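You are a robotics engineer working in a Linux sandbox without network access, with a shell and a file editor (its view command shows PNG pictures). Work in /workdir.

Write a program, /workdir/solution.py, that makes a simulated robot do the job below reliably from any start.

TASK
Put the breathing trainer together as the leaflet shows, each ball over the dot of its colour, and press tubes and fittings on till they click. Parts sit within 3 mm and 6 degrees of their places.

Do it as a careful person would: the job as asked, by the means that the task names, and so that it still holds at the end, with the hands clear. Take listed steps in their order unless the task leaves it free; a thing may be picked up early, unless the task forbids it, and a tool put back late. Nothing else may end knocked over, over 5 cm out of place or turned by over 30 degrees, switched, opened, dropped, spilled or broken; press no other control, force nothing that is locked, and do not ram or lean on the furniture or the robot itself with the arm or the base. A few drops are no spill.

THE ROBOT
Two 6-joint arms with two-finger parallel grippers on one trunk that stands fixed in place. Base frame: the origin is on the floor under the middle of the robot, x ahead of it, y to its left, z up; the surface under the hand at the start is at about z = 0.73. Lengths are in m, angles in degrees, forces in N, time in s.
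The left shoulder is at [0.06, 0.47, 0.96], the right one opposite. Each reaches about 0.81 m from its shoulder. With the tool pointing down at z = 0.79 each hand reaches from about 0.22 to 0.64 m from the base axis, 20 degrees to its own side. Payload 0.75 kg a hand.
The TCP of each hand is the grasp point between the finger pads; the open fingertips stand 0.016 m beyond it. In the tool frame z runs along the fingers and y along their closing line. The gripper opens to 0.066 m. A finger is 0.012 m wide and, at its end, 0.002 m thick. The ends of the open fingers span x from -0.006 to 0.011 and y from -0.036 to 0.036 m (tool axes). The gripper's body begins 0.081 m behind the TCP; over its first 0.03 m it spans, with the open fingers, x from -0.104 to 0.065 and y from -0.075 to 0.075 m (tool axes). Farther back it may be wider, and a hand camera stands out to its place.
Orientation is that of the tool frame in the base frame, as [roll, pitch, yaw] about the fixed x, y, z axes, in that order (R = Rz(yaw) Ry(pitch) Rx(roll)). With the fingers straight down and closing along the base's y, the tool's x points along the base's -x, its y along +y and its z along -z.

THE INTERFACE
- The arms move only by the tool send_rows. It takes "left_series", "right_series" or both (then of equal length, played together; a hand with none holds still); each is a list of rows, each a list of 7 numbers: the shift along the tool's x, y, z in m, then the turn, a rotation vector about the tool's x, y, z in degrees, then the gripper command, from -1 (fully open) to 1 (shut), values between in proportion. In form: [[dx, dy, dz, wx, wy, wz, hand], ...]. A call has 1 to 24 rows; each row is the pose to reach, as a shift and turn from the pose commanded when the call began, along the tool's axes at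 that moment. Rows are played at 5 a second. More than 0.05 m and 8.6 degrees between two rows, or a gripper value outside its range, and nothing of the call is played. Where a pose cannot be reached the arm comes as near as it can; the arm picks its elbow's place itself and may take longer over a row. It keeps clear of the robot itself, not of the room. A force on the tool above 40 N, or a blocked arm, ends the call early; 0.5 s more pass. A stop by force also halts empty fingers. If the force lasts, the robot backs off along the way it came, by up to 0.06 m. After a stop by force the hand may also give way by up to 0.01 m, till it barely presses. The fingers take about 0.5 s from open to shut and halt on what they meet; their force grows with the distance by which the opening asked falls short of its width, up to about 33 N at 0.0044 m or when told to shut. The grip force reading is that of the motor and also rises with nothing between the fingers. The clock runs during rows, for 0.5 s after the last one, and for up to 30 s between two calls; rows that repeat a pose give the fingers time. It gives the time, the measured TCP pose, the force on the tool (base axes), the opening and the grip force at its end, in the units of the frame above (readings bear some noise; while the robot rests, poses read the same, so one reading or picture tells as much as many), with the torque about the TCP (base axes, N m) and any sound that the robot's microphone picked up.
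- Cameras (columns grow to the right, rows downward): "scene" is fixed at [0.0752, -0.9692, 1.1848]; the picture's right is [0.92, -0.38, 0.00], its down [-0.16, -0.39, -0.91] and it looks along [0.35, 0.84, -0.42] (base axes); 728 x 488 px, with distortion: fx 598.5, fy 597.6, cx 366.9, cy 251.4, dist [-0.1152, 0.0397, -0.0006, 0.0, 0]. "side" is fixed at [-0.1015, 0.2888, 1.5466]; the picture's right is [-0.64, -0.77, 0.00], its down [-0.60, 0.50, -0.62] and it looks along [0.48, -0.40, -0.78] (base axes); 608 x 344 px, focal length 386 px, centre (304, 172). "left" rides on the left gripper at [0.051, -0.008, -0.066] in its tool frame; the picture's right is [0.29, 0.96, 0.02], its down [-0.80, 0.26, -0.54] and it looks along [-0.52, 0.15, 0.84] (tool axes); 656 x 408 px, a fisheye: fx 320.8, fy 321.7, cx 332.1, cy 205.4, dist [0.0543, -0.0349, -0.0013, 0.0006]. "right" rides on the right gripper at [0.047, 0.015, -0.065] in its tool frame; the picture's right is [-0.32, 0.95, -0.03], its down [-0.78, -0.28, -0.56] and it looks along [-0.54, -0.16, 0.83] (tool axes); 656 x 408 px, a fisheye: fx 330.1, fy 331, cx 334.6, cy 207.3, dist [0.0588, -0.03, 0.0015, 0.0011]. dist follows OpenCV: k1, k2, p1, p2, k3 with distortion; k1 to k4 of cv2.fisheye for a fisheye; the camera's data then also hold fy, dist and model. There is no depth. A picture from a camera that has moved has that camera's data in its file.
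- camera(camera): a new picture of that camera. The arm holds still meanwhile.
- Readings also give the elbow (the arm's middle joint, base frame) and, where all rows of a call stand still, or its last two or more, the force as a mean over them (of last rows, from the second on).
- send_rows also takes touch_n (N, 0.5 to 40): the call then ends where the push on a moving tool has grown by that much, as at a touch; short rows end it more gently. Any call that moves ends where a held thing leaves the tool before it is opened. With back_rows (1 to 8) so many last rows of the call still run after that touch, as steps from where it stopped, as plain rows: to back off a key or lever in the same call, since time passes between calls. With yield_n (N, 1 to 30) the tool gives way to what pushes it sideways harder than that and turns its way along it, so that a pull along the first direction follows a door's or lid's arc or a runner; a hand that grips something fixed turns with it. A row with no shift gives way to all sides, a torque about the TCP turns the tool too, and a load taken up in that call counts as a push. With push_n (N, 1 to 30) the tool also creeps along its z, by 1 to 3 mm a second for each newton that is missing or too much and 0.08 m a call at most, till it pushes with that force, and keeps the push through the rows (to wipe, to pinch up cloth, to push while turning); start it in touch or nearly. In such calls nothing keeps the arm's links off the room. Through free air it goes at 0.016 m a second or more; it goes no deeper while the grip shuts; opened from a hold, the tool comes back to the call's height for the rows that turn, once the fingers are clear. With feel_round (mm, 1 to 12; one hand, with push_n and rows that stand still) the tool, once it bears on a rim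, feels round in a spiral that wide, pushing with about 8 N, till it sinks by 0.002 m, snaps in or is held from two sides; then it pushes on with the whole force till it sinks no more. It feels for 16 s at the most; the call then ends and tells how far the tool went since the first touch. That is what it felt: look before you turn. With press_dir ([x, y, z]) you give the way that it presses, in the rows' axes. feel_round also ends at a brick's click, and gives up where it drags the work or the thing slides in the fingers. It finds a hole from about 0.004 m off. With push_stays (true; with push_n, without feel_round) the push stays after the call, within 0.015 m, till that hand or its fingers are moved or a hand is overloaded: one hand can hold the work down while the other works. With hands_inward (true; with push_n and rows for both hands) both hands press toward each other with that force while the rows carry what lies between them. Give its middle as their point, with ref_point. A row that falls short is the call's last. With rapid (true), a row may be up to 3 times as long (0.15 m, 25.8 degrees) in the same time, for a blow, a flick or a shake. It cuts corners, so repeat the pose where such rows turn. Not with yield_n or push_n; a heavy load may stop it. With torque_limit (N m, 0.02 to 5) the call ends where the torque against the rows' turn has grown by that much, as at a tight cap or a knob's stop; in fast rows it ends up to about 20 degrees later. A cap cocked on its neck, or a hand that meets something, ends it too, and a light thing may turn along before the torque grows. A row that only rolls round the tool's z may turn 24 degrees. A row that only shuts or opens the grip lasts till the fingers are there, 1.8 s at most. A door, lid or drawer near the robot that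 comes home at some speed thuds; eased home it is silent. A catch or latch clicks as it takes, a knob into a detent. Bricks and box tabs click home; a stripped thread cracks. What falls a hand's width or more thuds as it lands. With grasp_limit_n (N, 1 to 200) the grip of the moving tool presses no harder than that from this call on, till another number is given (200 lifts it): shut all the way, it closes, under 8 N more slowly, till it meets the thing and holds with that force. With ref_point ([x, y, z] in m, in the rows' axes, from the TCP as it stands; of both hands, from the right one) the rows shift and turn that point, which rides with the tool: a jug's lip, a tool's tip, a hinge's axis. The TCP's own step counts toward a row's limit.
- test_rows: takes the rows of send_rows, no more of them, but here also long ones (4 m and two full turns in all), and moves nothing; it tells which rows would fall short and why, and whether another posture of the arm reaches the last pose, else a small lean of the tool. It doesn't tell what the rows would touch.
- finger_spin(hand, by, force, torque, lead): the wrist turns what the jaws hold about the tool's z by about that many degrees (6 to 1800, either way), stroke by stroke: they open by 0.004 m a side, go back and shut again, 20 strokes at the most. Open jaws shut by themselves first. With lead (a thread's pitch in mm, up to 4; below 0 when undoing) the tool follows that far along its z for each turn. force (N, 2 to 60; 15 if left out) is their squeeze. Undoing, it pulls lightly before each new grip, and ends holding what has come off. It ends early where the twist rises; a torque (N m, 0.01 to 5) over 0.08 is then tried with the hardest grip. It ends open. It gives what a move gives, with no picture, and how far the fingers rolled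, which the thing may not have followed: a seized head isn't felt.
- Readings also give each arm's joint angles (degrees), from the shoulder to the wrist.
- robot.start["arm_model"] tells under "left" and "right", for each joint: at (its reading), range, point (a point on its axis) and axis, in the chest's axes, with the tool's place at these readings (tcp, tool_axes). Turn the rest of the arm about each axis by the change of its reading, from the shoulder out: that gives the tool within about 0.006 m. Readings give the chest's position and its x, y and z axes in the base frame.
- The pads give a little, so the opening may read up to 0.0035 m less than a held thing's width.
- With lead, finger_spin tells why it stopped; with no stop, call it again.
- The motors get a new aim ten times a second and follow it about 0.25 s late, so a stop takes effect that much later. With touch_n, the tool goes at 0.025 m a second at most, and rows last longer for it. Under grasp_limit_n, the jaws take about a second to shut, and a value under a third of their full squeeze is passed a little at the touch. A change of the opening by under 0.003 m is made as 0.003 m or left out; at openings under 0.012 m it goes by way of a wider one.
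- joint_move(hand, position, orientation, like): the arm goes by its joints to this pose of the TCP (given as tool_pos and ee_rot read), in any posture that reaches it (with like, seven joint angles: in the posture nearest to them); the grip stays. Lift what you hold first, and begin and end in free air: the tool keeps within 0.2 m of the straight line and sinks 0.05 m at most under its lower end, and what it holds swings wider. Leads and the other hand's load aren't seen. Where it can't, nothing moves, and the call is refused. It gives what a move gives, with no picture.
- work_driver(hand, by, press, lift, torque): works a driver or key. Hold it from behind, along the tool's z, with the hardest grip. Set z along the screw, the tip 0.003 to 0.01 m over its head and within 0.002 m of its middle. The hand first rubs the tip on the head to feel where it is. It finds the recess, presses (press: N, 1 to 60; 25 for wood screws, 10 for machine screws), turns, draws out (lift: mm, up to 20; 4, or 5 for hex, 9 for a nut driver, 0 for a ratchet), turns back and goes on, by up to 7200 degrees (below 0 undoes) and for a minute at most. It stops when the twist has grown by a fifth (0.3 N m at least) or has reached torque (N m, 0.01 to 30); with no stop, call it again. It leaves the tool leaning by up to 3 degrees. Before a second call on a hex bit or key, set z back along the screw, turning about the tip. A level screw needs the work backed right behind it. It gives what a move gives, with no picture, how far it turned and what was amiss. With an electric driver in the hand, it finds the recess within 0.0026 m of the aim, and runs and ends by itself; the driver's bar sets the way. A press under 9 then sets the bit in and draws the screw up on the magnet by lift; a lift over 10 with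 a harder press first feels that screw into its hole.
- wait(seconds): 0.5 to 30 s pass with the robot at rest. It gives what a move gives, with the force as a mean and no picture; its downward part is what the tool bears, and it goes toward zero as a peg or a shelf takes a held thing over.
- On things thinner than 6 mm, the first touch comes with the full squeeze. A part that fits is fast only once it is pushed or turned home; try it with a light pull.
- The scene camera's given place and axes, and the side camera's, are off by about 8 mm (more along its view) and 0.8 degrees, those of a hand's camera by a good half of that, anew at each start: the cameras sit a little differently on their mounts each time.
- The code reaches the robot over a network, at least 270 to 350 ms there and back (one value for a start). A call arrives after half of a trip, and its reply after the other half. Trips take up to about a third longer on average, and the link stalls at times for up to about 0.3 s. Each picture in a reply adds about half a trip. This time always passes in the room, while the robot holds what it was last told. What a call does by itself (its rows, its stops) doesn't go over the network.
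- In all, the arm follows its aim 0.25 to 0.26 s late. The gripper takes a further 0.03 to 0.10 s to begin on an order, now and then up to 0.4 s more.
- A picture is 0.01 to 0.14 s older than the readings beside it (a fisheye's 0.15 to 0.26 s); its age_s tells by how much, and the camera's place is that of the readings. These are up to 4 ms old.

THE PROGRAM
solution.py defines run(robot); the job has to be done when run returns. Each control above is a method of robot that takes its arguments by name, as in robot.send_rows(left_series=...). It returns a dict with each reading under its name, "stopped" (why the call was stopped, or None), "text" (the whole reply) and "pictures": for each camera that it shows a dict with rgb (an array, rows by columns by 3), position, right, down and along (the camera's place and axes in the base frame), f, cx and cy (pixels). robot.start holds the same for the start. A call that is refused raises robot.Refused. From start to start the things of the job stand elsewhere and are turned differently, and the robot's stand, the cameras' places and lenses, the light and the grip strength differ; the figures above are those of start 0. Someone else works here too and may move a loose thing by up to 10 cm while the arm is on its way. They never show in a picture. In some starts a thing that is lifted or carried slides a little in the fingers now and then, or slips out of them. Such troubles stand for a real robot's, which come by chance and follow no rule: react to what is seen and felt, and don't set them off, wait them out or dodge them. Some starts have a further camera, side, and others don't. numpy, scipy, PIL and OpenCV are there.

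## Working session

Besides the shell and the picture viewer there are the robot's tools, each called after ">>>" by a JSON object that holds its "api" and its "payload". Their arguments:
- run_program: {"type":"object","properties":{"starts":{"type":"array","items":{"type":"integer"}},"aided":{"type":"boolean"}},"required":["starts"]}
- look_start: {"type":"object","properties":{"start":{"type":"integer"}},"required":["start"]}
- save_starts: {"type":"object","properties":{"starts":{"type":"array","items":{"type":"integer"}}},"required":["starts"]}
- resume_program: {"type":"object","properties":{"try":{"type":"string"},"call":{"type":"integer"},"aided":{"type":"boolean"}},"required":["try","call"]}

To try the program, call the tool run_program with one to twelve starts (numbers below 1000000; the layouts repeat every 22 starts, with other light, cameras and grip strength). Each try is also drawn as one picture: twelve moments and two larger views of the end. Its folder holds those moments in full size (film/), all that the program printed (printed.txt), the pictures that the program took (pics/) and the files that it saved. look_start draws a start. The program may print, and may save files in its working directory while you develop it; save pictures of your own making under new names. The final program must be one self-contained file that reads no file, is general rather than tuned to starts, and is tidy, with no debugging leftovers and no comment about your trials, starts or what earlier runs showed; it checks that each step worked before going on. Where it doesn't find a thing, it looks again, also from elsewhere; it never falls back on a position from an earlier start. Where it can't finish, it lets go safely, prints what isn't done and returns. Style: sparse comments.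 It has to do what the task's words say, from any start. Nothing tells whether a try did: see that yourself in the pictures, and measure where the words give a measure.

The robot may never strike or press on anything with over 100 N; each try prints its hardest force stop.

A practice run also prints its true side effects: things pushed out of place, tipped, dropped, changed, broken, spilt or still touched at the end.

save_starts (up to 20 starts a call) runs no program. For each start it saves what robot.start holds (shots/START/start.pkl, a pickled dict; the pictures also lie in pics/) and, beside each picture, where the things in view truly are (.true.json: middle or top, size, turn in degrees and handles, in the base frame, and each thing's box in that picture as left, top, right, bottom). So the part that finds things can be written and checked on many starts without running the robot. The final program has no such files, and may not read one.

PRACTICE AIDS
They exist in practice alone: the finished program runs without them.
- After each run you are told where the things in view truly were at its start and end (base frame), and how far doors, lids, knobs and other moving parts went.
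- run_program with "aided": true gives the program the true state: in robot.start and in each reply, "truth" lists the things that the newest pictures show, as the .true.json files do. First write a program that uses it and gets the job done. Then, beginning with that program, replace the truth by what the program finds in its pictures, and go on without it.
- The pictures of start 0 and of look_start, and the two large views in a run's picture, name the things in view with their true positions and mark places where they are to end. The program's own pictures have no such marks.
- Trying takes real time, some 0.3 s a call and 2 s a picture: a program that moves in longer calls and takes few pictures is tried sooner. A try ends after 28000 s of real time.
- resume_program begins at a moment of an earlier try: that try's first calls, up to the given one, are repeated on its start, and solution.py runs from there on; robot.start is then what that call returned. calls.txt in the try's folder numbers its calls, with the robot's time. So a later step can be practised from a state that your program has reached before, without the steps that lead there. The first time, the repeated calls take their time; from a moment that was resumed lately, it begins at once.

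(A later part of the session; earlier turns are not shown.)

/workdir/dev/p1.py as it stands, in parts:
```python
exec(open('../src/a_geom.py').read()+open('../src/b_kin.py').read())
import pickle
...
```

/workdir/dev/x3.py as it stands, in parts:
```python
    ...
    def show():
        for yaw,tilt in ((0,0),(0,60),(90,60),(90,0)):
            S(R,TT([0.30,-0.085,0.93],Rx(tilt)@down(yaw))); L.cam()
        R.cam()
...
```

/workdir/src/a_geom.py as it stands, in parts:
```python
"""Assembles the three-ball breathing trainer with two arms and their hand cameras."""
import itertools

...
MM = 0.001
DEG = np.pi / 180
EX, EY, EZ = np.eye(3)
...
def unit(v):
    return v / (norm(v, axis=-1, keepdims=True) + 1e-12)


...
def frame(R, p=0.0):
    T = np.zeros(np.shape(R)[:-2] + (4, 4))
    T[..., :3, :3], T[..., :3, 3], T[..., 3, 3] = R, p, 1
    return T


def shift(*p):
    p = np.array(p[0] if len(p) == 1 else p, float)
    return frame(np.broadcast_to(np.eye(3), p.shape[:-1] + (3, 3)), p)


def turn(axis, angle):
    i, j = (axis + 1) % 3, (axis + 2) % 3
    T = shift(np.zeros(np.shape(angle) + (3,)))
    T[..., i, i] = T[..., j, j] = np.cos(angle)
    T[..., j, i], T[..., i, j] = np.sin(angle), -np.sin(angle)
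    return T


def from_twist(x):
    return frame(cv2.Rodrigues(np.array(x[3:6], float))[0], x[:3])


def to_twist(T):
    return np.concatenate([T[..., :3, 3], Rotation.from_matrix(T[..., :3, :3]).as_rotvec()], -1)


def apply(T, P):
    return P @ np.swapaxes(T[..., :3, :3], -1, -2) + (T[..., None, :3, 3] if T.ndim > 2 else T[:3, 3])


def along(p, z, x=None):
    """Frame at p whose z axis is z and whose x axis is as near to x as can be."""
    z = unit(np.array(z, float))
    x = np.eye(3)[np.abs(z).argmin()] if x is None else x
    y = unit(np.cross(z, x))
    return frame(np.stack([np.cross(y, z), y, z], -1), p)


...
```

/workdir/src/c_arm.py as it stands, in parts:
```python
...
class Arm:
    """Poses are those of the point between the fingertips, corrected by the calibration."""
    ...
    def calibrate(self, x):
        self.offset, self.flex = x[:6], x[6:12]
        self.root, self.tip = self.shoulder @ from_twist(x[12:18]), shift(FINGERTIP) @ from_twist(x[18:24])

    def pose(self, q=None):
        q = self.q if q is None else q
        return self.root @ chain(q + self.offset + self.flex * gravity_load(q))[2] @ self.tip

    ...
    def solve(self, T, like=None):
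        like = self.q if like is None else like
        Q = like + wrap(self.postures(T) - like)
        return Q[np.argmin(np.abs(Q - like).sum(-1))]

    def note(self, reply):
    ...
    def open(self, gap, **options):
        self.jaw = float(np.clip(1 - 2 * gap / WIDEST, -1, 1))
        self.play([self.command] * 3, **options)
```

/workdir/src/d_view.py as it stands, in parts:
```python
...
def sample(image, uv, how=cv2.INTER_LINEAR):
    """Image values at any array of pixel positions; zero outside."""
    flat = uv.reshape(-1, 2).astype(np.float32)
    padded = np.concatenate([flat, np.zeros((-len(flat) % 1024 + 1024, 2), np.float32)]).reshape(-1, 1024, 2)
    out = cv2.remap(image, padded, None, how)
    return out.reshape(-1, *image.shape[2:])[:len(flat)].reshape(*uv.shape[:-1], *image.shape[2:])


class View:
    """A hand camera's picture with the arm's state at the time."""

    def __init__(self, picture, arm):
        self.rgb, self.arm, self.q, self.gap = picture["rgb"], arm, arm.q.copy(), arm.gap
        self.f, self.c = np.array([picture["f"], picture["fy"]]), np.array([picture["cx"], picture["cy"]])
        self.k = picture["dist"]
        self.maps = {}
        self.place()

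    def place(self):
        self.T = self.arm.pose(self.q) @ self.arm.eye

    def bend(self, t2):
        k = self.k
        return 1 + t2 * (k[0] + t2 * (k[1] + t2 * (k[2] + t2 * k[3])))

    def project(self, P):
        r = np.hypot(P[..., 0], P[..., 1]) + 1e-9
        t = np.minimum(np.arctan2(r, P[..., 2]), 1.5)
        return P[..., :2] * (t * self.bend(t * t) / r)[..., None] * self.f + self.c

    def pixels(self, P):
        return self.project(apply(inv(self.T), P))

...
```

View /workdir/tmp/a.png

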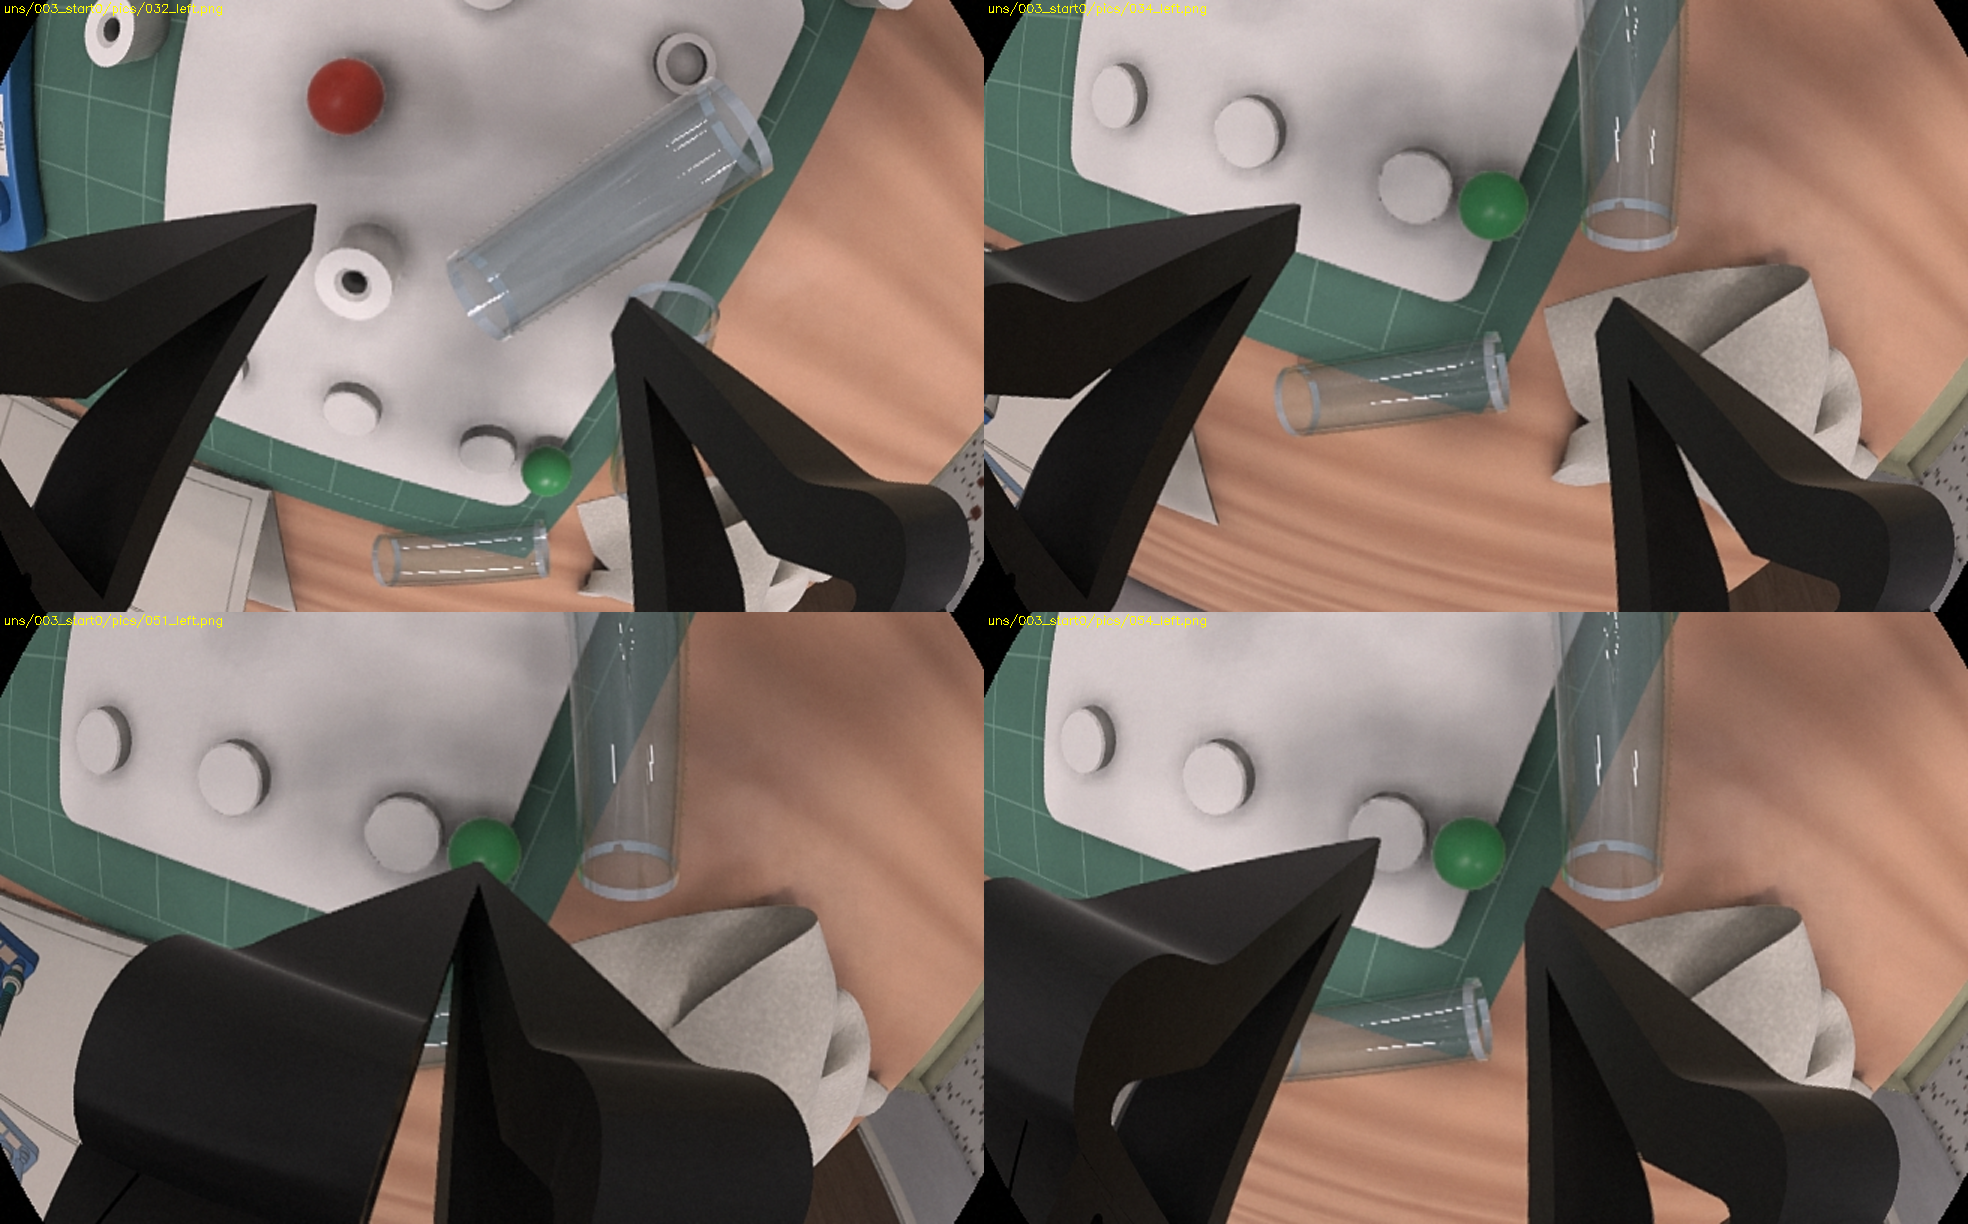

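```bash
cd /workdir/src && cat > c_shape.py <<'E'

# ---------------------------------------------------------------- shapes

# Weights on log RGB that grow from outside an edge to inside it; zero stands for any contrast.
ANY = np.zeros(3)
BRIGHT = np.array([1, 1, 1]) / 0.45
BLUE = np.array([-0.7, -0.3, 1]) / 0.25
LABEL = np.array([1, 0, 0]) / 0.4
DOT = np.array([0, 0, -1]) / 0.4
TEAL = np.array([-1, 0.4, 0.6]) / 0.35
TINT = np.array([-0.3, -0.7, 1]) / 0.06
COLOURS = {"red": np.array([1, -0.7, -0.3]) / 0.6, "yellow": np.array([0.4, 0.6, -1]) / 0.5,
           "green": np.array([-0.3, 1, -0.7]) / 0.25}


def ring(hx, hy, corner):
    """Points round an ellipse (no corner given) or a rounded rectangle, and their tangents."""
    if corner is None:
        t = np.linspace(0, 2 * np.pi, int(np.clip(2 * max(hx, hy), 12, 32)), endpoint=False)
        P, D = np.c_[hx * np.cos(t), hy * np.sin(t)], np.c_[-hx * np.sin(t), hy * np.cos(t)]
    else:
        P, D = [], []
        for k, (a, b) in enumerate([(hx, hy), (hy, hx)] * 2):
            y = np.linspace(corner - b, b - corner, int((b - corner) / 2.5) + 3)[1:-1]
            t = np.linspace(0, np.pi / 2, 6)[1:-1] if corner else np.zeros(0)
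            R = turn(2, k * np.pi / 2)[:2, :2].T
            P.append(np.r_[np.c_[a + 0 * y, y], np.c_[np.cos(t), np.sin(t)] * corner + [a - corner, b - corner]] @ R)
            D.append(np.r_[np.c_[0 * y, 1 + 0 * y], np.c_[-np.sin(t), np.cos(t)]] @ R)
        P, D = np.concatenate(P), np.concatenate(D)
    return np.c_[P, 0 * P[:, 0]], unit(np.c_[D, 0 * D[:, 0]])


class Piece:
    """An upright prism or frustum, in mm. `rims` says whether its lower and upper rims show."""

    def __init__(self, z0, z1, hx, hy=None, corner=None, at=(0, 0), top=None, rims=(True, True)):
        hy = hx if hy is None else hy
        self.z, self.at, self.rims, self.corner = (z0, z1), np.array(at, float), rims, corner
        self.half = np.array([(hx, hy), top or (hx, hy)], float)
        rim, self.tangent = ring(hx, hy, corner)
        self.low = rim + [*at, z0]
        self.high = rim * [*(self.half[1] / self.half[0]), 0] + [*at, z1]
        self.normal = unit(np.cross(self.tangent, self.high - self.low))

    def distance(self, P):
        z0, z1 = self.z
        half = self.half[0]
        if (half != self.half[1]).any():
            half = half + np.clip((P[..., 2:] - z0) / (z1 - z0), 0, 1) * (self.half[1] - half)
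        r = half.min(-1) if self.corner is None else self.corner
        dx, dy = np.abs(P[..., 0] - self.at[0]) - half[..., 0] + r, np.abs(P[..., 1] - self.at[1]) - half[..., 1] + r
        side = np.hypot(np.maximum(dx, 0), np.maximum(dy, 0)) + np.minimum(np.maximum(dx, dy), 0) - r
        end = np.maximum(z0 - P[..., 2], P[..., 2] - z1)
        return np.hypot(np.maximum(side, 0), np.maximum(end, 0)) + np.minimum(np.maximum(side, end), 0)

    def flanks(self, eye):
        """The lines along which the side turns away from the eye."""
        f = (self.normal * (eye - self.low)).sum(1)
        n = int((self.z[1] - self.z[0]) / 3)
        for i in np.nonzero((f * np.roll(f, -1) < 0) & (n > 1))[0]:
            j = (i + 1) % len(f)
            a, b, out = [V[i] + (V[j] - V[i]) * f[i] / (f[i] - f[j]) for V in (self.low, self.high, self.normal)]
            yield a + (b - a) * (np.arange(n)[:, None] + 0.5) / n, unit(b - a), out


class Shape:
    """Pieces and flat marks. `edges` gives what a camera sees: points, outward normals and contrasts."""
    STEPS = np.r_[1.5, 3.5, np.arange(6, 125, 6)]
    scale = 1.0

    def __init__(self, pieces, contrast, marks=(), inner=ANY):
        self.pieces, self.contrast, self.marks, self.inner = pieces, contrast, marks, inner
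        self.corners = np.concatenate([V for p in pieces for V in (p.low, p.high)])
        self.height = self.corners[:, 2].max()

    def size(self, mm):
        return np.asarray(mm) * self.scale * MM

    def middle(self, T):
        return apply(T, self.size(EZ * self.height / 2))

    def distance(self, P):
        return self.size(np.min([p.distance(P / self.size(1)) for p in self.pieces], 0))

    def blocked(self, P, way):
        steps = self.STEPS[self.STEPS < np.ptp(self.corners, axis=0).max()]
        return (self.distance(self.size(P[:, None] + way[:, None] * steps[:, None])) < -0.1 * MM).any(1)

    def lines(self, eye):
        for p in self.pieces:
            front = (p.normal * (eye - p.low)).sum(1) > 0
            for shown, rim, sign, z in zip(p.rims, (p.low, p.high), (-1, 1), p.z):
                cap = sign * (eye[2] - z) > 0
                if shown and cap:
                    yield rim[~front], p.tangent[~front], p.normal[~front] * [1, 1, 0], self.contrast
                    if self.inner is not None:
                        yield rim[front], p.tangent[front], p.normal[front] * [1, 1, 0], self.inner
                elif shown:
                    yield rim[front], p.tangent[front], sign * EZ, self.contrast
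            for line in p.flanks(eye):
                yield *line, self.contrast
        for mark, contrast in self.marks:
            if (eye[2] - mark.z[0]) * (mark.z[1] - mark.z[0]) > 0:
                yield mark.low, mark.tangent, mark.normal, contrast

    def raw_edges(self, eye):
        lines = [np.broadcast_arrays(*line) for line in self.lines(eye)]
        P, tangent, out, contrast = (np.concatenate(part) for part in zip(*lines))
        back = unit(eye - P)
        m = unit(np.cross(tangent, back))
        return P, m * np.sign((m * out).sum(1, keepdims=True)), contrast, back

    def edges(self, eye):
        P, m, contrast, back = self.raw_edges(eye / self.size(1))
        seen = ~self.blocked(P + 0.3 * m, back)
        inner = self.blocked(P + m, -back) & (contrast == self.contrast).all(1)
        if self.inner is None:
            seen &= ~inner
        else:
            contrast[inner] = self.inner
        return self.size(P[seen]), m[seen], contrast[seen]


class Ball(Shape):
    def edges(self, eye):
        r = self.size(self.height / 2)
        d = norm(eye - r * EZ)
        t = np.linspace(0, 2 * np.pi, 32, endpoint=False)
        m = np.c_[np.cos(t), np.sin(t), 0 * t] * np.sqrt(1 - (r / d) ** 2) + EZ * r / d
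        m = m @ along(0, eye - r * EZ)[:3, :3].T
        return r * (EZ + m), m, np.tile(self.contrast, (len(m), 1))


class Tube(Shape):
    """Clear, with a denser band round each end."""
    WALL, BAND = 1.4, 3.5

    def lines(self, eye):
        p = self.pieces[0]
        for line in p.flanks(eye):
            yield *line, self.contrast
        for rim, sign in ((p.low, 1), (p.high, -1)):
            centre = rim + sign * EZ * self.BAND / 2 - p.normal * self.WALL / 2
            m = unit(np.cross(p.tangent, eye - centre))
            reach = np.sign(m[:, 2:]) * EZ * self.BAND + np.sign((m * p.normal).sum(1))[:, None] * p.normal * self.WALL
            for side in (1, -1):
                yield centre + side * reach / 2, p.tangent, side * m, self.contrast

    def edges(self, eye):
        P, m, contrast, _ = self.raw_edges(eye / self.size(1))
        return self.size(P), m, contrast


E
cat > c_parts.py <<'E'
PLATE, POST_AT, SPIGOT_AT = 15.3, (-64.3, 18.7), (-56.6, -26.7)
COLLARS = [(18.7 + 43.34 * k, 18.7) for k in (-1, 0, 1)]
DOTS = [(x, -16.2) for x, _ in COLLARS]


def mark(z, hx, contrast, facing=1, **shape):
    return Piece(z, z + facing * 0.1, hx, **shape), contrast * facing


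BASE = Shape([Piece(0, PLATE, 84, 45.45, corner=13), Piece(PLATE, 109.4, 10, at=POST_AT, rims=(False, True)),
              Piece(PLATE, 21.3, 11.2, at=SPIGOT_AT, rims=(False, True)),
              Piece(21.3, 30.2, 6.8, at=SPIGOT_AT, rims=(False, True)),
              *[Piece(PLATE, 25.5, 19.3, at=at, rims=(False, True)) for at in COLLARS]], BLUE,
             [*[mark(PLATE, 7.3, DOT, at=at) for at in DOTS],
              *[mark(PLATE, 19, LABEL, hy=17.2, corner=0, at=(x, -23.66)) for x, _ in DOTS],
              mark(109.4, 6.1, -BRIGHT, at=POST_AT)], inner=None)
SEAT = Shape([Piece(0, 20.5, 12.6)], ANY, [mark(20.5, 5, -BRIGHT)], inner=BRIGHT)
TUBE = Tube([Piece(0, 93, 15.8)], TINT)
BALLS = {name: Ball([Piece(0, 22.4, 11.2)], contrast) for name, contrast in COLOURS.items()}
HEAD = Shape([Piece(7, 22, 81, 19.5, corner=14)], BLUE)
FILTER = Shape([Piece(0, 13, 11.5, rims=(True, False)), Piece(13, 24, 20.5), Piece(24, 35, 6, rims=(False, True))], BRIGHT)
NECK = Shape([Piece(0, 55, 10.3), Piece(55, 64, 5.6, rims=(False, True))], TEAL, inner=None)
MOUTHPIECE = Shape([Piece(0, 11, 10, rims=(True, False)), Piece(11, 43, 10, top=(13.5, 5), rims=(False, True))], BRIGHT)

E
cat >> d_view.py <<'E'
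    def blurred(self, sigma):
        if sigma not in self.maps:
            self.maps[sigma] = cv2.GaussianBlur(self.rgb.astype(np.float32), (0, 0), sigma)
        return self.maps[sigma]

    def cover(self, *clouds, grow=3):
        """A copy of this view in which the hulls of these point clouds count as hidden."""
        other = copy.copy(self)
        mask = np.zeros_like(self.clear)
        for P in clouds:
            P = apply(inv(self.T), P)
            if (P[:, 2] > 0).sum() > 2:
                cv2.fillConvexPoly(mask, cv2.convexHull(self.project(P[P[:, 2] > 0]).round().astype(np.int32)), 1)
        other.clear = self.clear * (1 - cv2.dilate(mask, np.ones((2 * grow + 1,) * 2)))
        return other

    def without(self, things):
        return self.cover(*[apply(T, shape.size(np.r_[p.low, p.high])) for shape, T in things for p in shape.pieces])

    def riding(self):
        """This view in the frame of its hand."""
        other = copy.copy(self)
        other.T = self.arm.eye
        return other

E
python - <<'E'
s=open('d_view.py').read()
s=s.replace("""        self.maps = {}
        self.place()

    def place(self):
        self.T = self.arm.pose(self.q) @ self.arm.eye
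""","""        self.maps = {}
        v, u = np.indices(self.rgb.shape[:2])
        self.lit = (np.hypot(u - self.c[0], v - self.c[1]) < 320).astype(np.uint8)
        self.lit[[0, -1]] = 0
        self.place()

    def place(self):
        self.T, self.clear = self.arm.eye, self.lit
        self.clear = self.cover(*finger_hulls(self.gap)).clear
        self.T = self.arm.pose(self.q) @ self.arm.eye
""")
s=s.replace('''class View:''','''def finger_hulls(gap):
    """Point clouds round the tapering end and round the root of each finger."""
    sections = {0: (-5, 5.2, -0.2, 1.5), 52: (-23.5, 15.5, 4.5, 24), 50: (-23, 21, 4, 24), 56: (-26, 30, 4, 28),
                72: (-29, 31, 4, 32), 95: (-22, 22, 4, 32)}
    for side, depths in itertools.product((1, -1), ((0, 52), (50, 56, 72, 95))):
        P = np.array([(x * MM, side * (gap / 2 + y * MM), -d * MM)
                      for d in depths for x in sections[d][:2] for y in sections[d][2:]])
        yield np.concatenate([(P[:, None] * u + P * (1 - u)).reshape(-1, 3) for u in (0, 0.25, 0.5)])


class View:''')
s=s.replace("    def blurred","\n    def blurred").replace("\n\n\n    def blurred","\n\n    def blurred")
open('d_view.py','w').write(s)
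s=open('a_geom.py').read().replace("import itertools","import copy\nimport itertools"); open('a_geom.py','w').write(s)
E
cat > e_fit.py <<'E'

# ---------------------------------------------------------------- fitting shapes to edges

def response(inside, outside, contrast):
    """How well two colours suit an edge's contrast, from -1 to 1."""
    d = np.log((inside + 8) / (outside + 8))
    grey = d.mean(-1, keepdims=True)
    plain = np.sqrt((grey[..., 0] / 0.2) ** 2 + ((d - grey) ** 2).sum(-1) / 0.15 ** 2)
    return np.tanh(np.where(contrast.any(-1), (d * contrast).sum(-1), plain - 0.15))


def outline(view, shape, T):
    """The shape's edges in the camera's frame, with the step that moves each by one pixel."""
    A = inv(view.T) @ T
    P, m, contrast = shape.edges(inv(A)[:3, 3])
    X = apply(A, P)
    return P, X, m @ A[:3, :3].T * norm(X, axis=1, keepdims=True) / view.f[0], contrast


def measure(view, X, step, contrast, reach):
    """Offset in pixels and strength of the best edge near each point, and which points are in sight."""
    s = np.arange(-reach - 2, reach + 2.01, 0.5)
    uv = view.project(X[:, None] + s[:, None] * step[:, None])
    colour, clear = sample(view.blurred(0.8), uv), sample(view.clear, uv, cv2.INTER_NEAREST)
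    slope = norm(colour[:, 2:] - colour[:, :-2], axis=2)[:, 2:-2]
    a, b, c = slope[:, :-2], slope[:, 1:-1], slope[:, 2:]
    s, clear = s[4:-4], clear[:, 4:-4]
    strength = response(colour[:, :-8], colour[:, 8:], contrast[:, None]) * (b >= c) * (b > a) * clear
    i = np.arange(len(X)), (strength * np.exp(-0.5 * (s / reach) ** 2)).argmax(1)
    offset = s[i[1]] + 0.25 * (a - c)[i] / np.minimum((a - 2 * b + c)[i], -1e-6)
    return offset, np.where(strength[i] > 0.2, strength[i], 0), clear[:, len(s) // 2] > 0


class Fit:
    """A pose refined against edges; `spread` is the prior on shifts and turns along the working frame's axes."""

    def __init__(self, views, shape, T, spread, reaches=(6, 4, 3, 2, 2), prior=None):
        prior = T if prior is None else prior
        stiffness = np.diag(1 / np.square(spread))
        for reach in reaches:
            pivot = shape.middle(T)
            J, r, w, seen = map(np.concatenate, zip(*[self.rows(v, shape, T, pivot, reach) for v in views]))
            off = np.r_[pivot - shape.middle(prior), to_twist(T @ inv(prior))[3:]]
            x = np.zeros(6)
            for width in (reach / 2, reach / 3, reach / 4):
                weight = 0.5 * w / (1 + ((r - J @ x) / width) ** 2)
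                self.information = J.T @ (weight[:, None] * J)
                x = np.linalg.solve(self.information + stiffness, J.T @ (weight * r) - stiffness @ off)
            T = shift(pivot) @ from_twist(x) @ shift(-pivot) @ T
        self.T, self.seen = T, seen.sum()
        self.support = (w * seen * np.exp(-0.5 * ((r - J @ x) / 0.8) ** 2)).sum()
        self.score = self.support / (self.seen + 10)

    @staticmethod
    def rows(view, shape, T, pivot, reach):
        P, X, step, contrast = outline(view, shape, T)
        offset, strength, seen = measure(view, X, step, contrast, reach)
        n = step @ view.T[:3, :3].T / ((step ** 2).sum(1, keepdims=True) + 1e-18)
        return np.c_[n, np.cross(apply(T, P) - pivot, n)], offset, strength, seen


def rate(views, shape, T, moves, blur=2.0):
    """Edge response of the shape at each of the poses moves @ T."""
    total, count = 0, 10
    for view in views:
        _, X, step, contrast = outline(view, shape, T)
        keep = slice(None, None, len(X) // 150 + 1)
        A = inv(view.T) @ moves @ view.T
        inside, outside = (view.project(apply(A, X[keep] + k * blur * step[keep])) for k in (-1, 1))
        clear = sample(view.clear, inside, cv2.INTER_NEAREST) * sample(view.clear, outside, cv2.INTER_NEAREST)
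        image = view.blurred(0.6 * blur)
        total = total + (response(sample(image, inside), sample(image, outside), contrast[keep]) * clear).sum(1)
        count = count + clear.sum(1)
    return total / (0.5 * count + 0.5 * np.max(count))


def nudges(pivot, *ranges):
    """All combinations of shifts and turns about a pivot; each range is (limit, step), or None."""
    grids = [np.arange(-r[0], r[0] * 1.001, r[1]) if r else [0.0] for r in ranges]
    x = np.stack(np.meshgrid(*grids), -1).reshape(-1, 6)
    return shift(pivot) @ frame(Rotation.from_rotvec(x[:, 3:]).as_matrix(), x[:, :3]) @ shift(-pivot)


def scan(views, shape, rest, area, yaws, count, level=None, cell=2 * MM):
    """Best places for a shape that lies as `rest` does, from the views laid flat at the height of its edges."""
    P, m, contrast = shape.edges(apply(inv(rest), shape.middle(rest) + [1e-3, 2e-3, 0.4]))
    P, m = apply(rest, P), m @ rest[:3, :3].T
    level = np.median(P[:, 2]) if level is None else level
    keep = np.nonzero(np.abs(P[:, 2] - level) < 14 * MM)[0]
    keep = keep[::len(keep) // 120 + 1]
    P, angle, (kinds, kind) = P[keep], np.arctan2(m[keep, 1], m[keep, 0]), np.unique(contrast[keep], axis=0, return_inverse=True)
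    pad = int(norm(P[:, :2], axis=1).max() / cell) + 2
    xs, ys = (np.arange(low - pad * cell, high + pad * cell, cell) for low, high in area)
    grid = np.stack(np.broadcast_arrays(xs[:, None], ys, level), -1)
    total, weight = np.zeros((len(kinds), 16, len(xs), len(ys)), np.float32), 0
    for view in views:
        uv = view.pixels(grid)
        down = unit(view.T[:3, 3] - grid)[..., 2]
        clear = cv2.erode(sample(view.clear, uv, cv2.INTER_NEAREST), np.ones((3, 3))) * np.clip(3 * down - 1.6, 0, 1)
        if not clear.any():
            continue
        flat = cv2.GaussianBlur(sample(view.blurred(0.8), uv), (0, 0), 0.6)
        moved = [cv2.warpAffine(flat, np.array([[1, 0, 1.1 * np.sin(a)], [0, 1, 1.1 * np.cos(a)]]), flat.shape[1::-1])
                 for a in np.arange(16) * np.pi / 8]
        for i, k in itertools.product(range(len(kinds)), range(16)):
            total[i, k] += response(moved[k], moved[(k + 8) % 16], kinds[i].astype(np.float32)) * clear
        weight = weight + clear
    total /= weight + 0.3
    best = np.full((len(xs) - 2 * pad, len(ys) - 2 * pad), -1, np.float32)
    best_yaw = np.zeros_like(best)
    for yaw in yaws:
        at = np.round(apply(turn(2, yaw), P)[:, :2] / cell).astype(int) + pad
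        bins = np.round((angle + yaw) / (np.pi / 8)).astype(int) % 16
        score = sum(total[i, k, x:x + best.shape[0], y:y + best.shape[1]] for i, k, (x, y) in zip(kind, bins, at)) / len(P)
        best_yaw[score > best], best = yaw, np.maximum(best, score)
    i, j = np.nonzero((best == cv2.dilate(best, np.ones((9, 9)))) & (best > 0.05))
    order = np.argsort(-best[i, j])[:count]
    return [shift(xs[a + pad], ys[b + pad], 0) @ turn(2, float(best_yaw[a, b])) @ rest for a, b in zip(i[order], j[order])]

E
cat > f_calib.py <<'E'

# ---------------------------------------------------------------- calibration

class Fingers(Shape):
    """The three straight edges of each fingertip's silhouette, with the fingers open."""
    CORNERS = np.array([[11.4, 15.5, -32.3], [5, 0.55, 0.8], [-4.8, 0, -0.7], [-21.5, 4.6, -47.3]])

    def __init__(self, gap):
        self.gap, self.height = gap, 0

    def lines(self, eye):
        for side in (1, -1):
            Q = (self.CORNERS + [0, self.gap / 2 / MM, 0]) * [1, side, 1]
            for a, b, n, margin in zip(Q, Q[1:], (14, 6, 16), (0.07, 0.25, 0.07)):
                P = a + (b - a) * np.linspace(margin, 1 - margin, n)[:, None]
                yield P, unit(b - a), P - Q.mean(0), -BRIGHT / 4

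    def edges(self, eye):
        P, m, contrast, _ = self.raw_edges(eye / MM)
        return P * MM, m, contrast


def find_eye(arm, views):
    """Places the camera against the fingertips, from the brightest of several pictures at each pixel."""
    view = views[0].riding()
    view.rgb, view.maps, view.clear = np.max([v.rgb for v in views], 0), {}, view.lit
    shape = Fingers(view.gap)
    moves = nudges(np.zeros(3), *[(12 * MM, 2 * MM)] * 3, None, None, None)
    T = moves[rate([view], shape, np.eye(4), moves, blur=5.0).argmax()]
    fit = Fit([view], shape, T, [6 * MM] * 3 + [0.4 * DEG] * 3, (8, 6, 4, 3, 2, 2), prior=np.eye(4))
    if fit.score > 0.3:
        arm.eye = inv(fit.T) @ arm.eye
    return fit


ARM_SPREAD = np.r_[np.array([0.5, 0.7, 0.7, 1.5, 1.5, 1.5]) * DEG, np.array([1e-3, 0.04, 0.1, 0.3, 0.3, 1e-3]) * DEG,
                   [2 * MM] * 3, [0.2 * DEG] * 3, [2 * MM] * 3, [0.3 * DEG] * 3]


def adjust(arms, sightings, epochs):
    """Joint errors, table height and size that make the base stand still within each epoch."""
    _, first, epochs = np.unique(epochs, return_index=True, return_inverse=True)
    seen = np.array([s.seen for s in sightings])
    places = [(s.view.T @ s.seen @ shift(0, 0, 0))[:3] for s in sightings]
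    x0 = np.r_[np.zeros(24 * len(arms)), 0.73, 1.03,
               np.ravel([(*places[i][:2, 3], np.arctan2(places[i][1, 0], places[i][0, 0])) for i in first])]
    q = np.array([s.view.q for s in sightings])
    owner = np.array([arms.index(s.view.arm) for s in sightings])
    weights = np.array([s.weights for s in sightings])
    n = 24 * len(arms)

    def errors(x):
        cameras = np.zeros_like(seen)
        for k, arm in enumerate(arms):
            arm.calibrate(x[24 * k:24 * k + 24] * ARM_SPREAD)
            cameras[owner == k] = arm.pose(q[owner == k]) @ arm.eye
        spots = x[n + 2:].reshape(-1, 3)[epochs]
        expected = inv(cameras) @ shift(np.c_[spots[:, :2], np.full(len(spots), x[n])]) @ turn(2, spots[:, 2])
        miss = np.c_[expected[:, :3, 3] / x[n + 1] - seen[:, :3, 3], to_twist(expected @ inv(seen))[:, 3:]]
        return np.einsum("nij,nj->ni", weights, miss)

    def residuals(x):
        e = errors(x)
        size = (e ** 2).sum(1, keepdims=True) + 1e-9
        return np.r_[(e * np.sqrt(25 * np.log1p(size / 25) / size)).ravel(), x[:n], (x[n] - 0.73) / 0.01, (x[n + 1] - 1.03) / 0.04]

    solution = least_squares(residuals, x0, x_scale="jac", max_nfev=25)
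    return 2 * solution.cost, solution.x, norm(errors(solution.x), axis=1)


class Sighting:
    """The base at unit size in one camera's frame, and how far to trust that."""

    def __init__(self, view, fit):
        self.view, self.epoch = view, 0
        self.seen = inv(view.T) @ fit.T
        self.seen[:3, 3] /= Shape.scale
        lever = np.eye(6)
        lever[:3, 3:] = np.cross(np.eye(3), fit.T[:3, 3] - BASE.middle(fit.T)).T
        A = np.kron(np.eye(2), view.T[:3, :3].T) @ lever
        spread = A @ inv(fit.information + np.eye(6)) @ A.T + np.diag(np.square([0.5 * MM] * 3 + [0.12 * DEG] * 3))
        self.weights = np.linalg.cholesky(inv(spread)).T


def sight_base(view, table, guess=None):
    """The base's pose in one view, or None."""
    free = [20 * MM] * 3 + [5 * DEG] * 3
    if guess is None:
        guesses = scan([view], BASE, shift(0, 0, table), ((0.22, 0.66), (-0.34, 0.16)), np.arange(0, 360, 5) * DEG, 2,
                       level=table + BASE.size(PLATE), cell=3 * MM)
    else:
        moves = nudges(BASE.middle(guess), (9 * MM, 3 * MM), (9 * MM, 3 * MM), None, None, None, (3 * DEG, 3 * DEG))
        guesses = [moves[rate([view], BASE, guess, moves, blur=4.0).argmax()] @ guess]
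    fits = [Fit([view], BASE, T, free, (9, 6, 4, 3, 2, 2)) for T in guesses]
    return max((f for f in fits if f.score > 0.5 and f.support > 70), key=lambda f: f.support, default=None)

E
cat > ../dev/core.py <<'E'
import pickle,glob,sys,time,os
SRC='/workdir/src/'
for _f in open(SRC+'order.txt').read().split(): exec(compile(open(SRC+_f).read(),SRC+_f,'exec'))
np.set_printoptions(precision=2,suppress=True,linewidth=200)
class Stub:
    def __init__(s,start): s.start=start
def load(run):
    L=pickle.load(open('/workdir/runs/%s/log.pkl'%run,'rb')); rb=Stub(L[0]['r']); arms={s:Arm(rb,s) for s in('left','right')}; views=[]; tag=None
    for s,a in arms.items(): v=View(rb.start['pictures'][s],a); v.tag='start'; v.truth=rb.start.get('truth'); v.i=0; views.append(v)
    for i,e in enumerate(L[1:]):
        if e['n']=='mark': tag=e['what']
        elif 't' in e.get('r',{}):
            for a in arms.values(): a.note(e['r'])
        elif e['n']=='camera' and e['kw']['camera'] in arms:
            s=e['kw']['camera']; v=View(e['r']['pictures'][s],arms[s]); v.tag=tag; v.truth=e['r'].get('truth'); v.i=i+1; views.append(v)
    return arms,views,L
def draw(v,things,k=1,crop=None,gain=True,mask=False):
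    im=v.rgb[...,::-1].astype('f'); im=np.clip(im*(230/np.percentile(im,98) if gain else 1),0,255).astype('u1')
    if mask: im[v.clear==0]=im[v.clear==0]//2+np.array([60,0,0],'u1')
    im=cv2.resize(im,None,fx=k,fy=k,interpolation=cv2.INTER_CUBIC); c=None
    for shape,T in things:
        P,X,step,con=outline(v,shape,T); o,w,seen=measure(v,X,step,con,2); uv=(v.project(X)+.5)*k-.5; c=uv.mean(0) if c is None else c
        for u,o,w,s in zip(uv,o,w,seen):
            if s: cv2.circle(im,tuple(int(round(a)) for a in u),0 if k<2 else 1,(0,255,255) if w>0 and abs(o)<1 else (0,0,255),-1)
    if crop: im=cv2.getRectSubPix(im,(crop,crop) if np.isscalar(crop) else crop,tuple(float(round(a)) for a in c))
    return im
def sheet(ims,cols,out='/workdir/tmp/a.png'):
    ims=list(ims); ims+=[ims[0]*0]*(-len(ims)%cols); cv2.imwrite(out,np.vstack([np.hstack(ims[i:i+cols]) for i in range(0,len(ims),cols)]))
E
echo "a_geom.py b_kin.py c_arm.py c_shape.py c_parts.py d_view.py e_fit.py f_calib.py" > order.txt
cd ../dev && cat > t1.py <<'E'
from core import *
out={}
for s in range(110,121):
    t0=time.time(); arms,views,L=load('009_start%d'%s); A=list(arms.values()); Shape.scale=1.03
    sc=[find_eye(a,[v for v in views if v.arm is a][:6]).score for a in A]
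    for v in views: v.place()
    S=[];txt=''
    for v in views:
        f=sight_base(v,.73)
        txt+=' %s'%('-' if f is None else '%d/%d'%(f.support,f.seen))
        if f: S.append(Sighting(v,f))
    t1=time.time(); c,x,e=adjust(A,S,[0]*len(S)); tb=[t for t in L[0]['r']['truth'] if 'base' in t['name']][0]
    print(s,np.round(sc,2),txt,'\n   cost %.0f'%c,'z %.4f scale %.4f'%tuple(x[48:50]),x[50:52]*1000,'%.1f'%(x[52]/DEG),'true',tb['foot_top_z'][0],'%.3f'%(tb['size'][0]/.168),tb['centre'][:2],tb['yaw'],'\n   err',e.round(1),'t %.1f %.1f'%(t1-t0,time.time()-t1))
    if s==113: sheet([draw(q.view,[(BASE,q.view.T@frame(q.seen[:3,:3],q.seen[:3,3]*1.03))],mask=True) for q in S[::3][:4]],2)
E
python t1.py
```

```text
110 [0.83 0.8 ]  201/240 170/201 130/178 - 138/159 174/211 - 229/292 262/296 283/334 112/140 - 237/292 249/293 247/288 236/266 215/249 285/326 
   cost 790 z 0.7257 scale 1.0087 [ 378.71 -239.11] -175.4 true 0.73 1.000 [0.386, -0.19] -176.0 
   err [  3.5 137.   13.6   2.2   5.8  16.6 125.3  92.9   1.9   2.    2.6   2.    2.2   2.9   2.6] t 6.6 1.3
111 [0.84 0.82]  - 208/257 - - 114/128 284/307 95/148 208/265 218/271 174/225 215/241 - - 139/170 159/200 204/267 196/251 240/308 211/255 
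   cost 20 z 0.7302 scale 1.0127 [417.71 -29.51] 19.4 true 0.729 1.018 [0.418, -0.034] 19.0 
   err [0.8 0.6 0.9 0.7 1.  0.2 1.  0.8 0.9 1.3 0.6 1.3 0.8 1.7] t 7.1 0.5
112 [0.84 0.78]  192/220 206/256 - - 198/229 259/303 124/159 209/254 202/273 209/247 258/285 - 121/161 174/230 187/225 212/274 207/286 230/306 206/252 
   cost 114 z 0.7376 scale 1.0223 [467.74 -63.3 ] 13.8 true 0.734 1.030 [0.463, -0.065] 14.0 
   err [1.3 1.3 1.7 0.7 1.5 1.2 2.4 1.5 0.8 6.5 1.5 2.2 0.9 1.5 1.2 2.1] t 6.9 0.6
113 [0.81 0.81]  198/226 193/263 111/150 - 197/223 238/285 164/214 220/275 226/280 255/290 261/313 - - 93/121 126/165 209/272 240/305 206/270 268/312 
   cost 31 z 0.7311 scale 0.9904 [419.8  -66.91] 170.7 true 0.73 1.000 [0.418, -0.069] 171.0 
   err [1.  1.1 1.7 0.8 1.1 0.7 0.5 1.3 0.8 2.7 2.  0.8 0.8 1.  0.8 0.6] t 6.9 0.4
114 [0.83 0.8 ]  199/243 - - - 166/204 261/276 188/220 210/265 187/261 229/268 260/306 - - 125/160 - 208/264 193/251 207/297 212/255 
   cost 38 z 0.7373 scale 1.0394 [430.04 -65.8 ] 53.0 true 0.735 1.048 [0.431, -0.066] 54.0 
   err [0.9 0.5 0.8 0.8 1.  1.8 0.7 0.8 4.5 1.1 0.9 0.9 0.8] t 6.8 0.6
115 [0.82 0.83]  158/175 167/213 - - 167/186 230/257 160/191 208/258 107/134 112/134 109/134 - - - 165/196 166/196 113/158 215/270 113/137 
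   cost 973 z 0.7406 scale 1.0308 [ 358.77 -101.2 ] 17.3 true 0.739 1.042 [0.422, -0.078] 24.0 
   err [  2.7 160.7   2.8   2.5   1.5   3.7 163.  156.  157.8   1.5   2.3   1.3   2.    2. ] t 6.9 0.9
116 [0.83 0.81]  - 164/202 - - 156/195 204/221 122/155 202/254 206/251 250/320 201/253 118/139 93/122 191/263 116/142 207/272 235/291 244/310 210/308 
   cost 64 z 0.7249 scale 0.9979 [483.35 -73.18] -51.0 true 0.722 1.006 [0.484, -0.077] -51.0 
   err [1.4 2.2 0.6 1.1 1.3 1.6 1.5 4.  1.4 2.6 1.  2.6 0.9 0.9 0.7 0.4] t 6.9 0.5
117 [0.81 0.81]  84/95 - - - 159/188 - - 228/281 199/238 219/303 226/268 - 74/81 179/223 230/294 227/275 160/260 179/233 249/292 
   cost 35 z 0.7308 scale 1.0719 [ 381.47 -197.19] 115.2 true 0.731 1.083 [0.384, -0.198] 115.0 
   err [0.9 0.8 0.5 1.  2.2 1.3 0.8 1.1 0.8 0.8 2.4 1.  0.6] t 7.0 0.5
118 [0.83 0.82]  247/306 226/289 - - 151/200 151/196 98/125 232/286 254/304 216/278 235/318 - - 92/115 216/285 221/274 213/269 157/234 237/295 
   cost 44 z 0.7310 scale 1.0054 [ 373.21 -127.62] 130.7 true 0.729 1.012 [0.375, -0.128] 131.0 
   err [1.1 1.1 1.6 1.8 1.1 1.5 1.1 0.6 1.3 0.9 0.9 0.7 1.2 4.  0.8] t 6.9 0.7
119 [0.8  0.81]  163/191 104/136 - - 136/170 254/275 156/236 219/281 186/228 176/231 204/257 - - - - 169/261 187/252 208/269 165/239 
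   cost 75 z 0.7368 scale 1.0461 [404.15 -33.2 ] 35.3 true 0.734 1.054 [0.401, -0.032] 35.0 
   err [0.8 2.  0.3 1.4 3.7 0.7 1.  0.5 0.7 4.6 4.1 1.8 4.3] t 6.9 0.6
120 [0.82 0.82]  77/97 194/221 80/112 - 185/227 226/300 243/289 190/273 255/322 238/272 261/314 - - 156/183 - 202/266 247/287 195/240 251/292 
   cost 68 z 0.7339 scale 1.0451 [501.35 -13.04] 183.9 true 0.733 1.054 [0.505, -0.009] -176.0 
   err [0.9 0.3 1.3 1.2 2.5 1.  5.7 1.8 0.5 1.2 0.5 1.1 0.9 1.4 0.9] t 7.2 0.4
```

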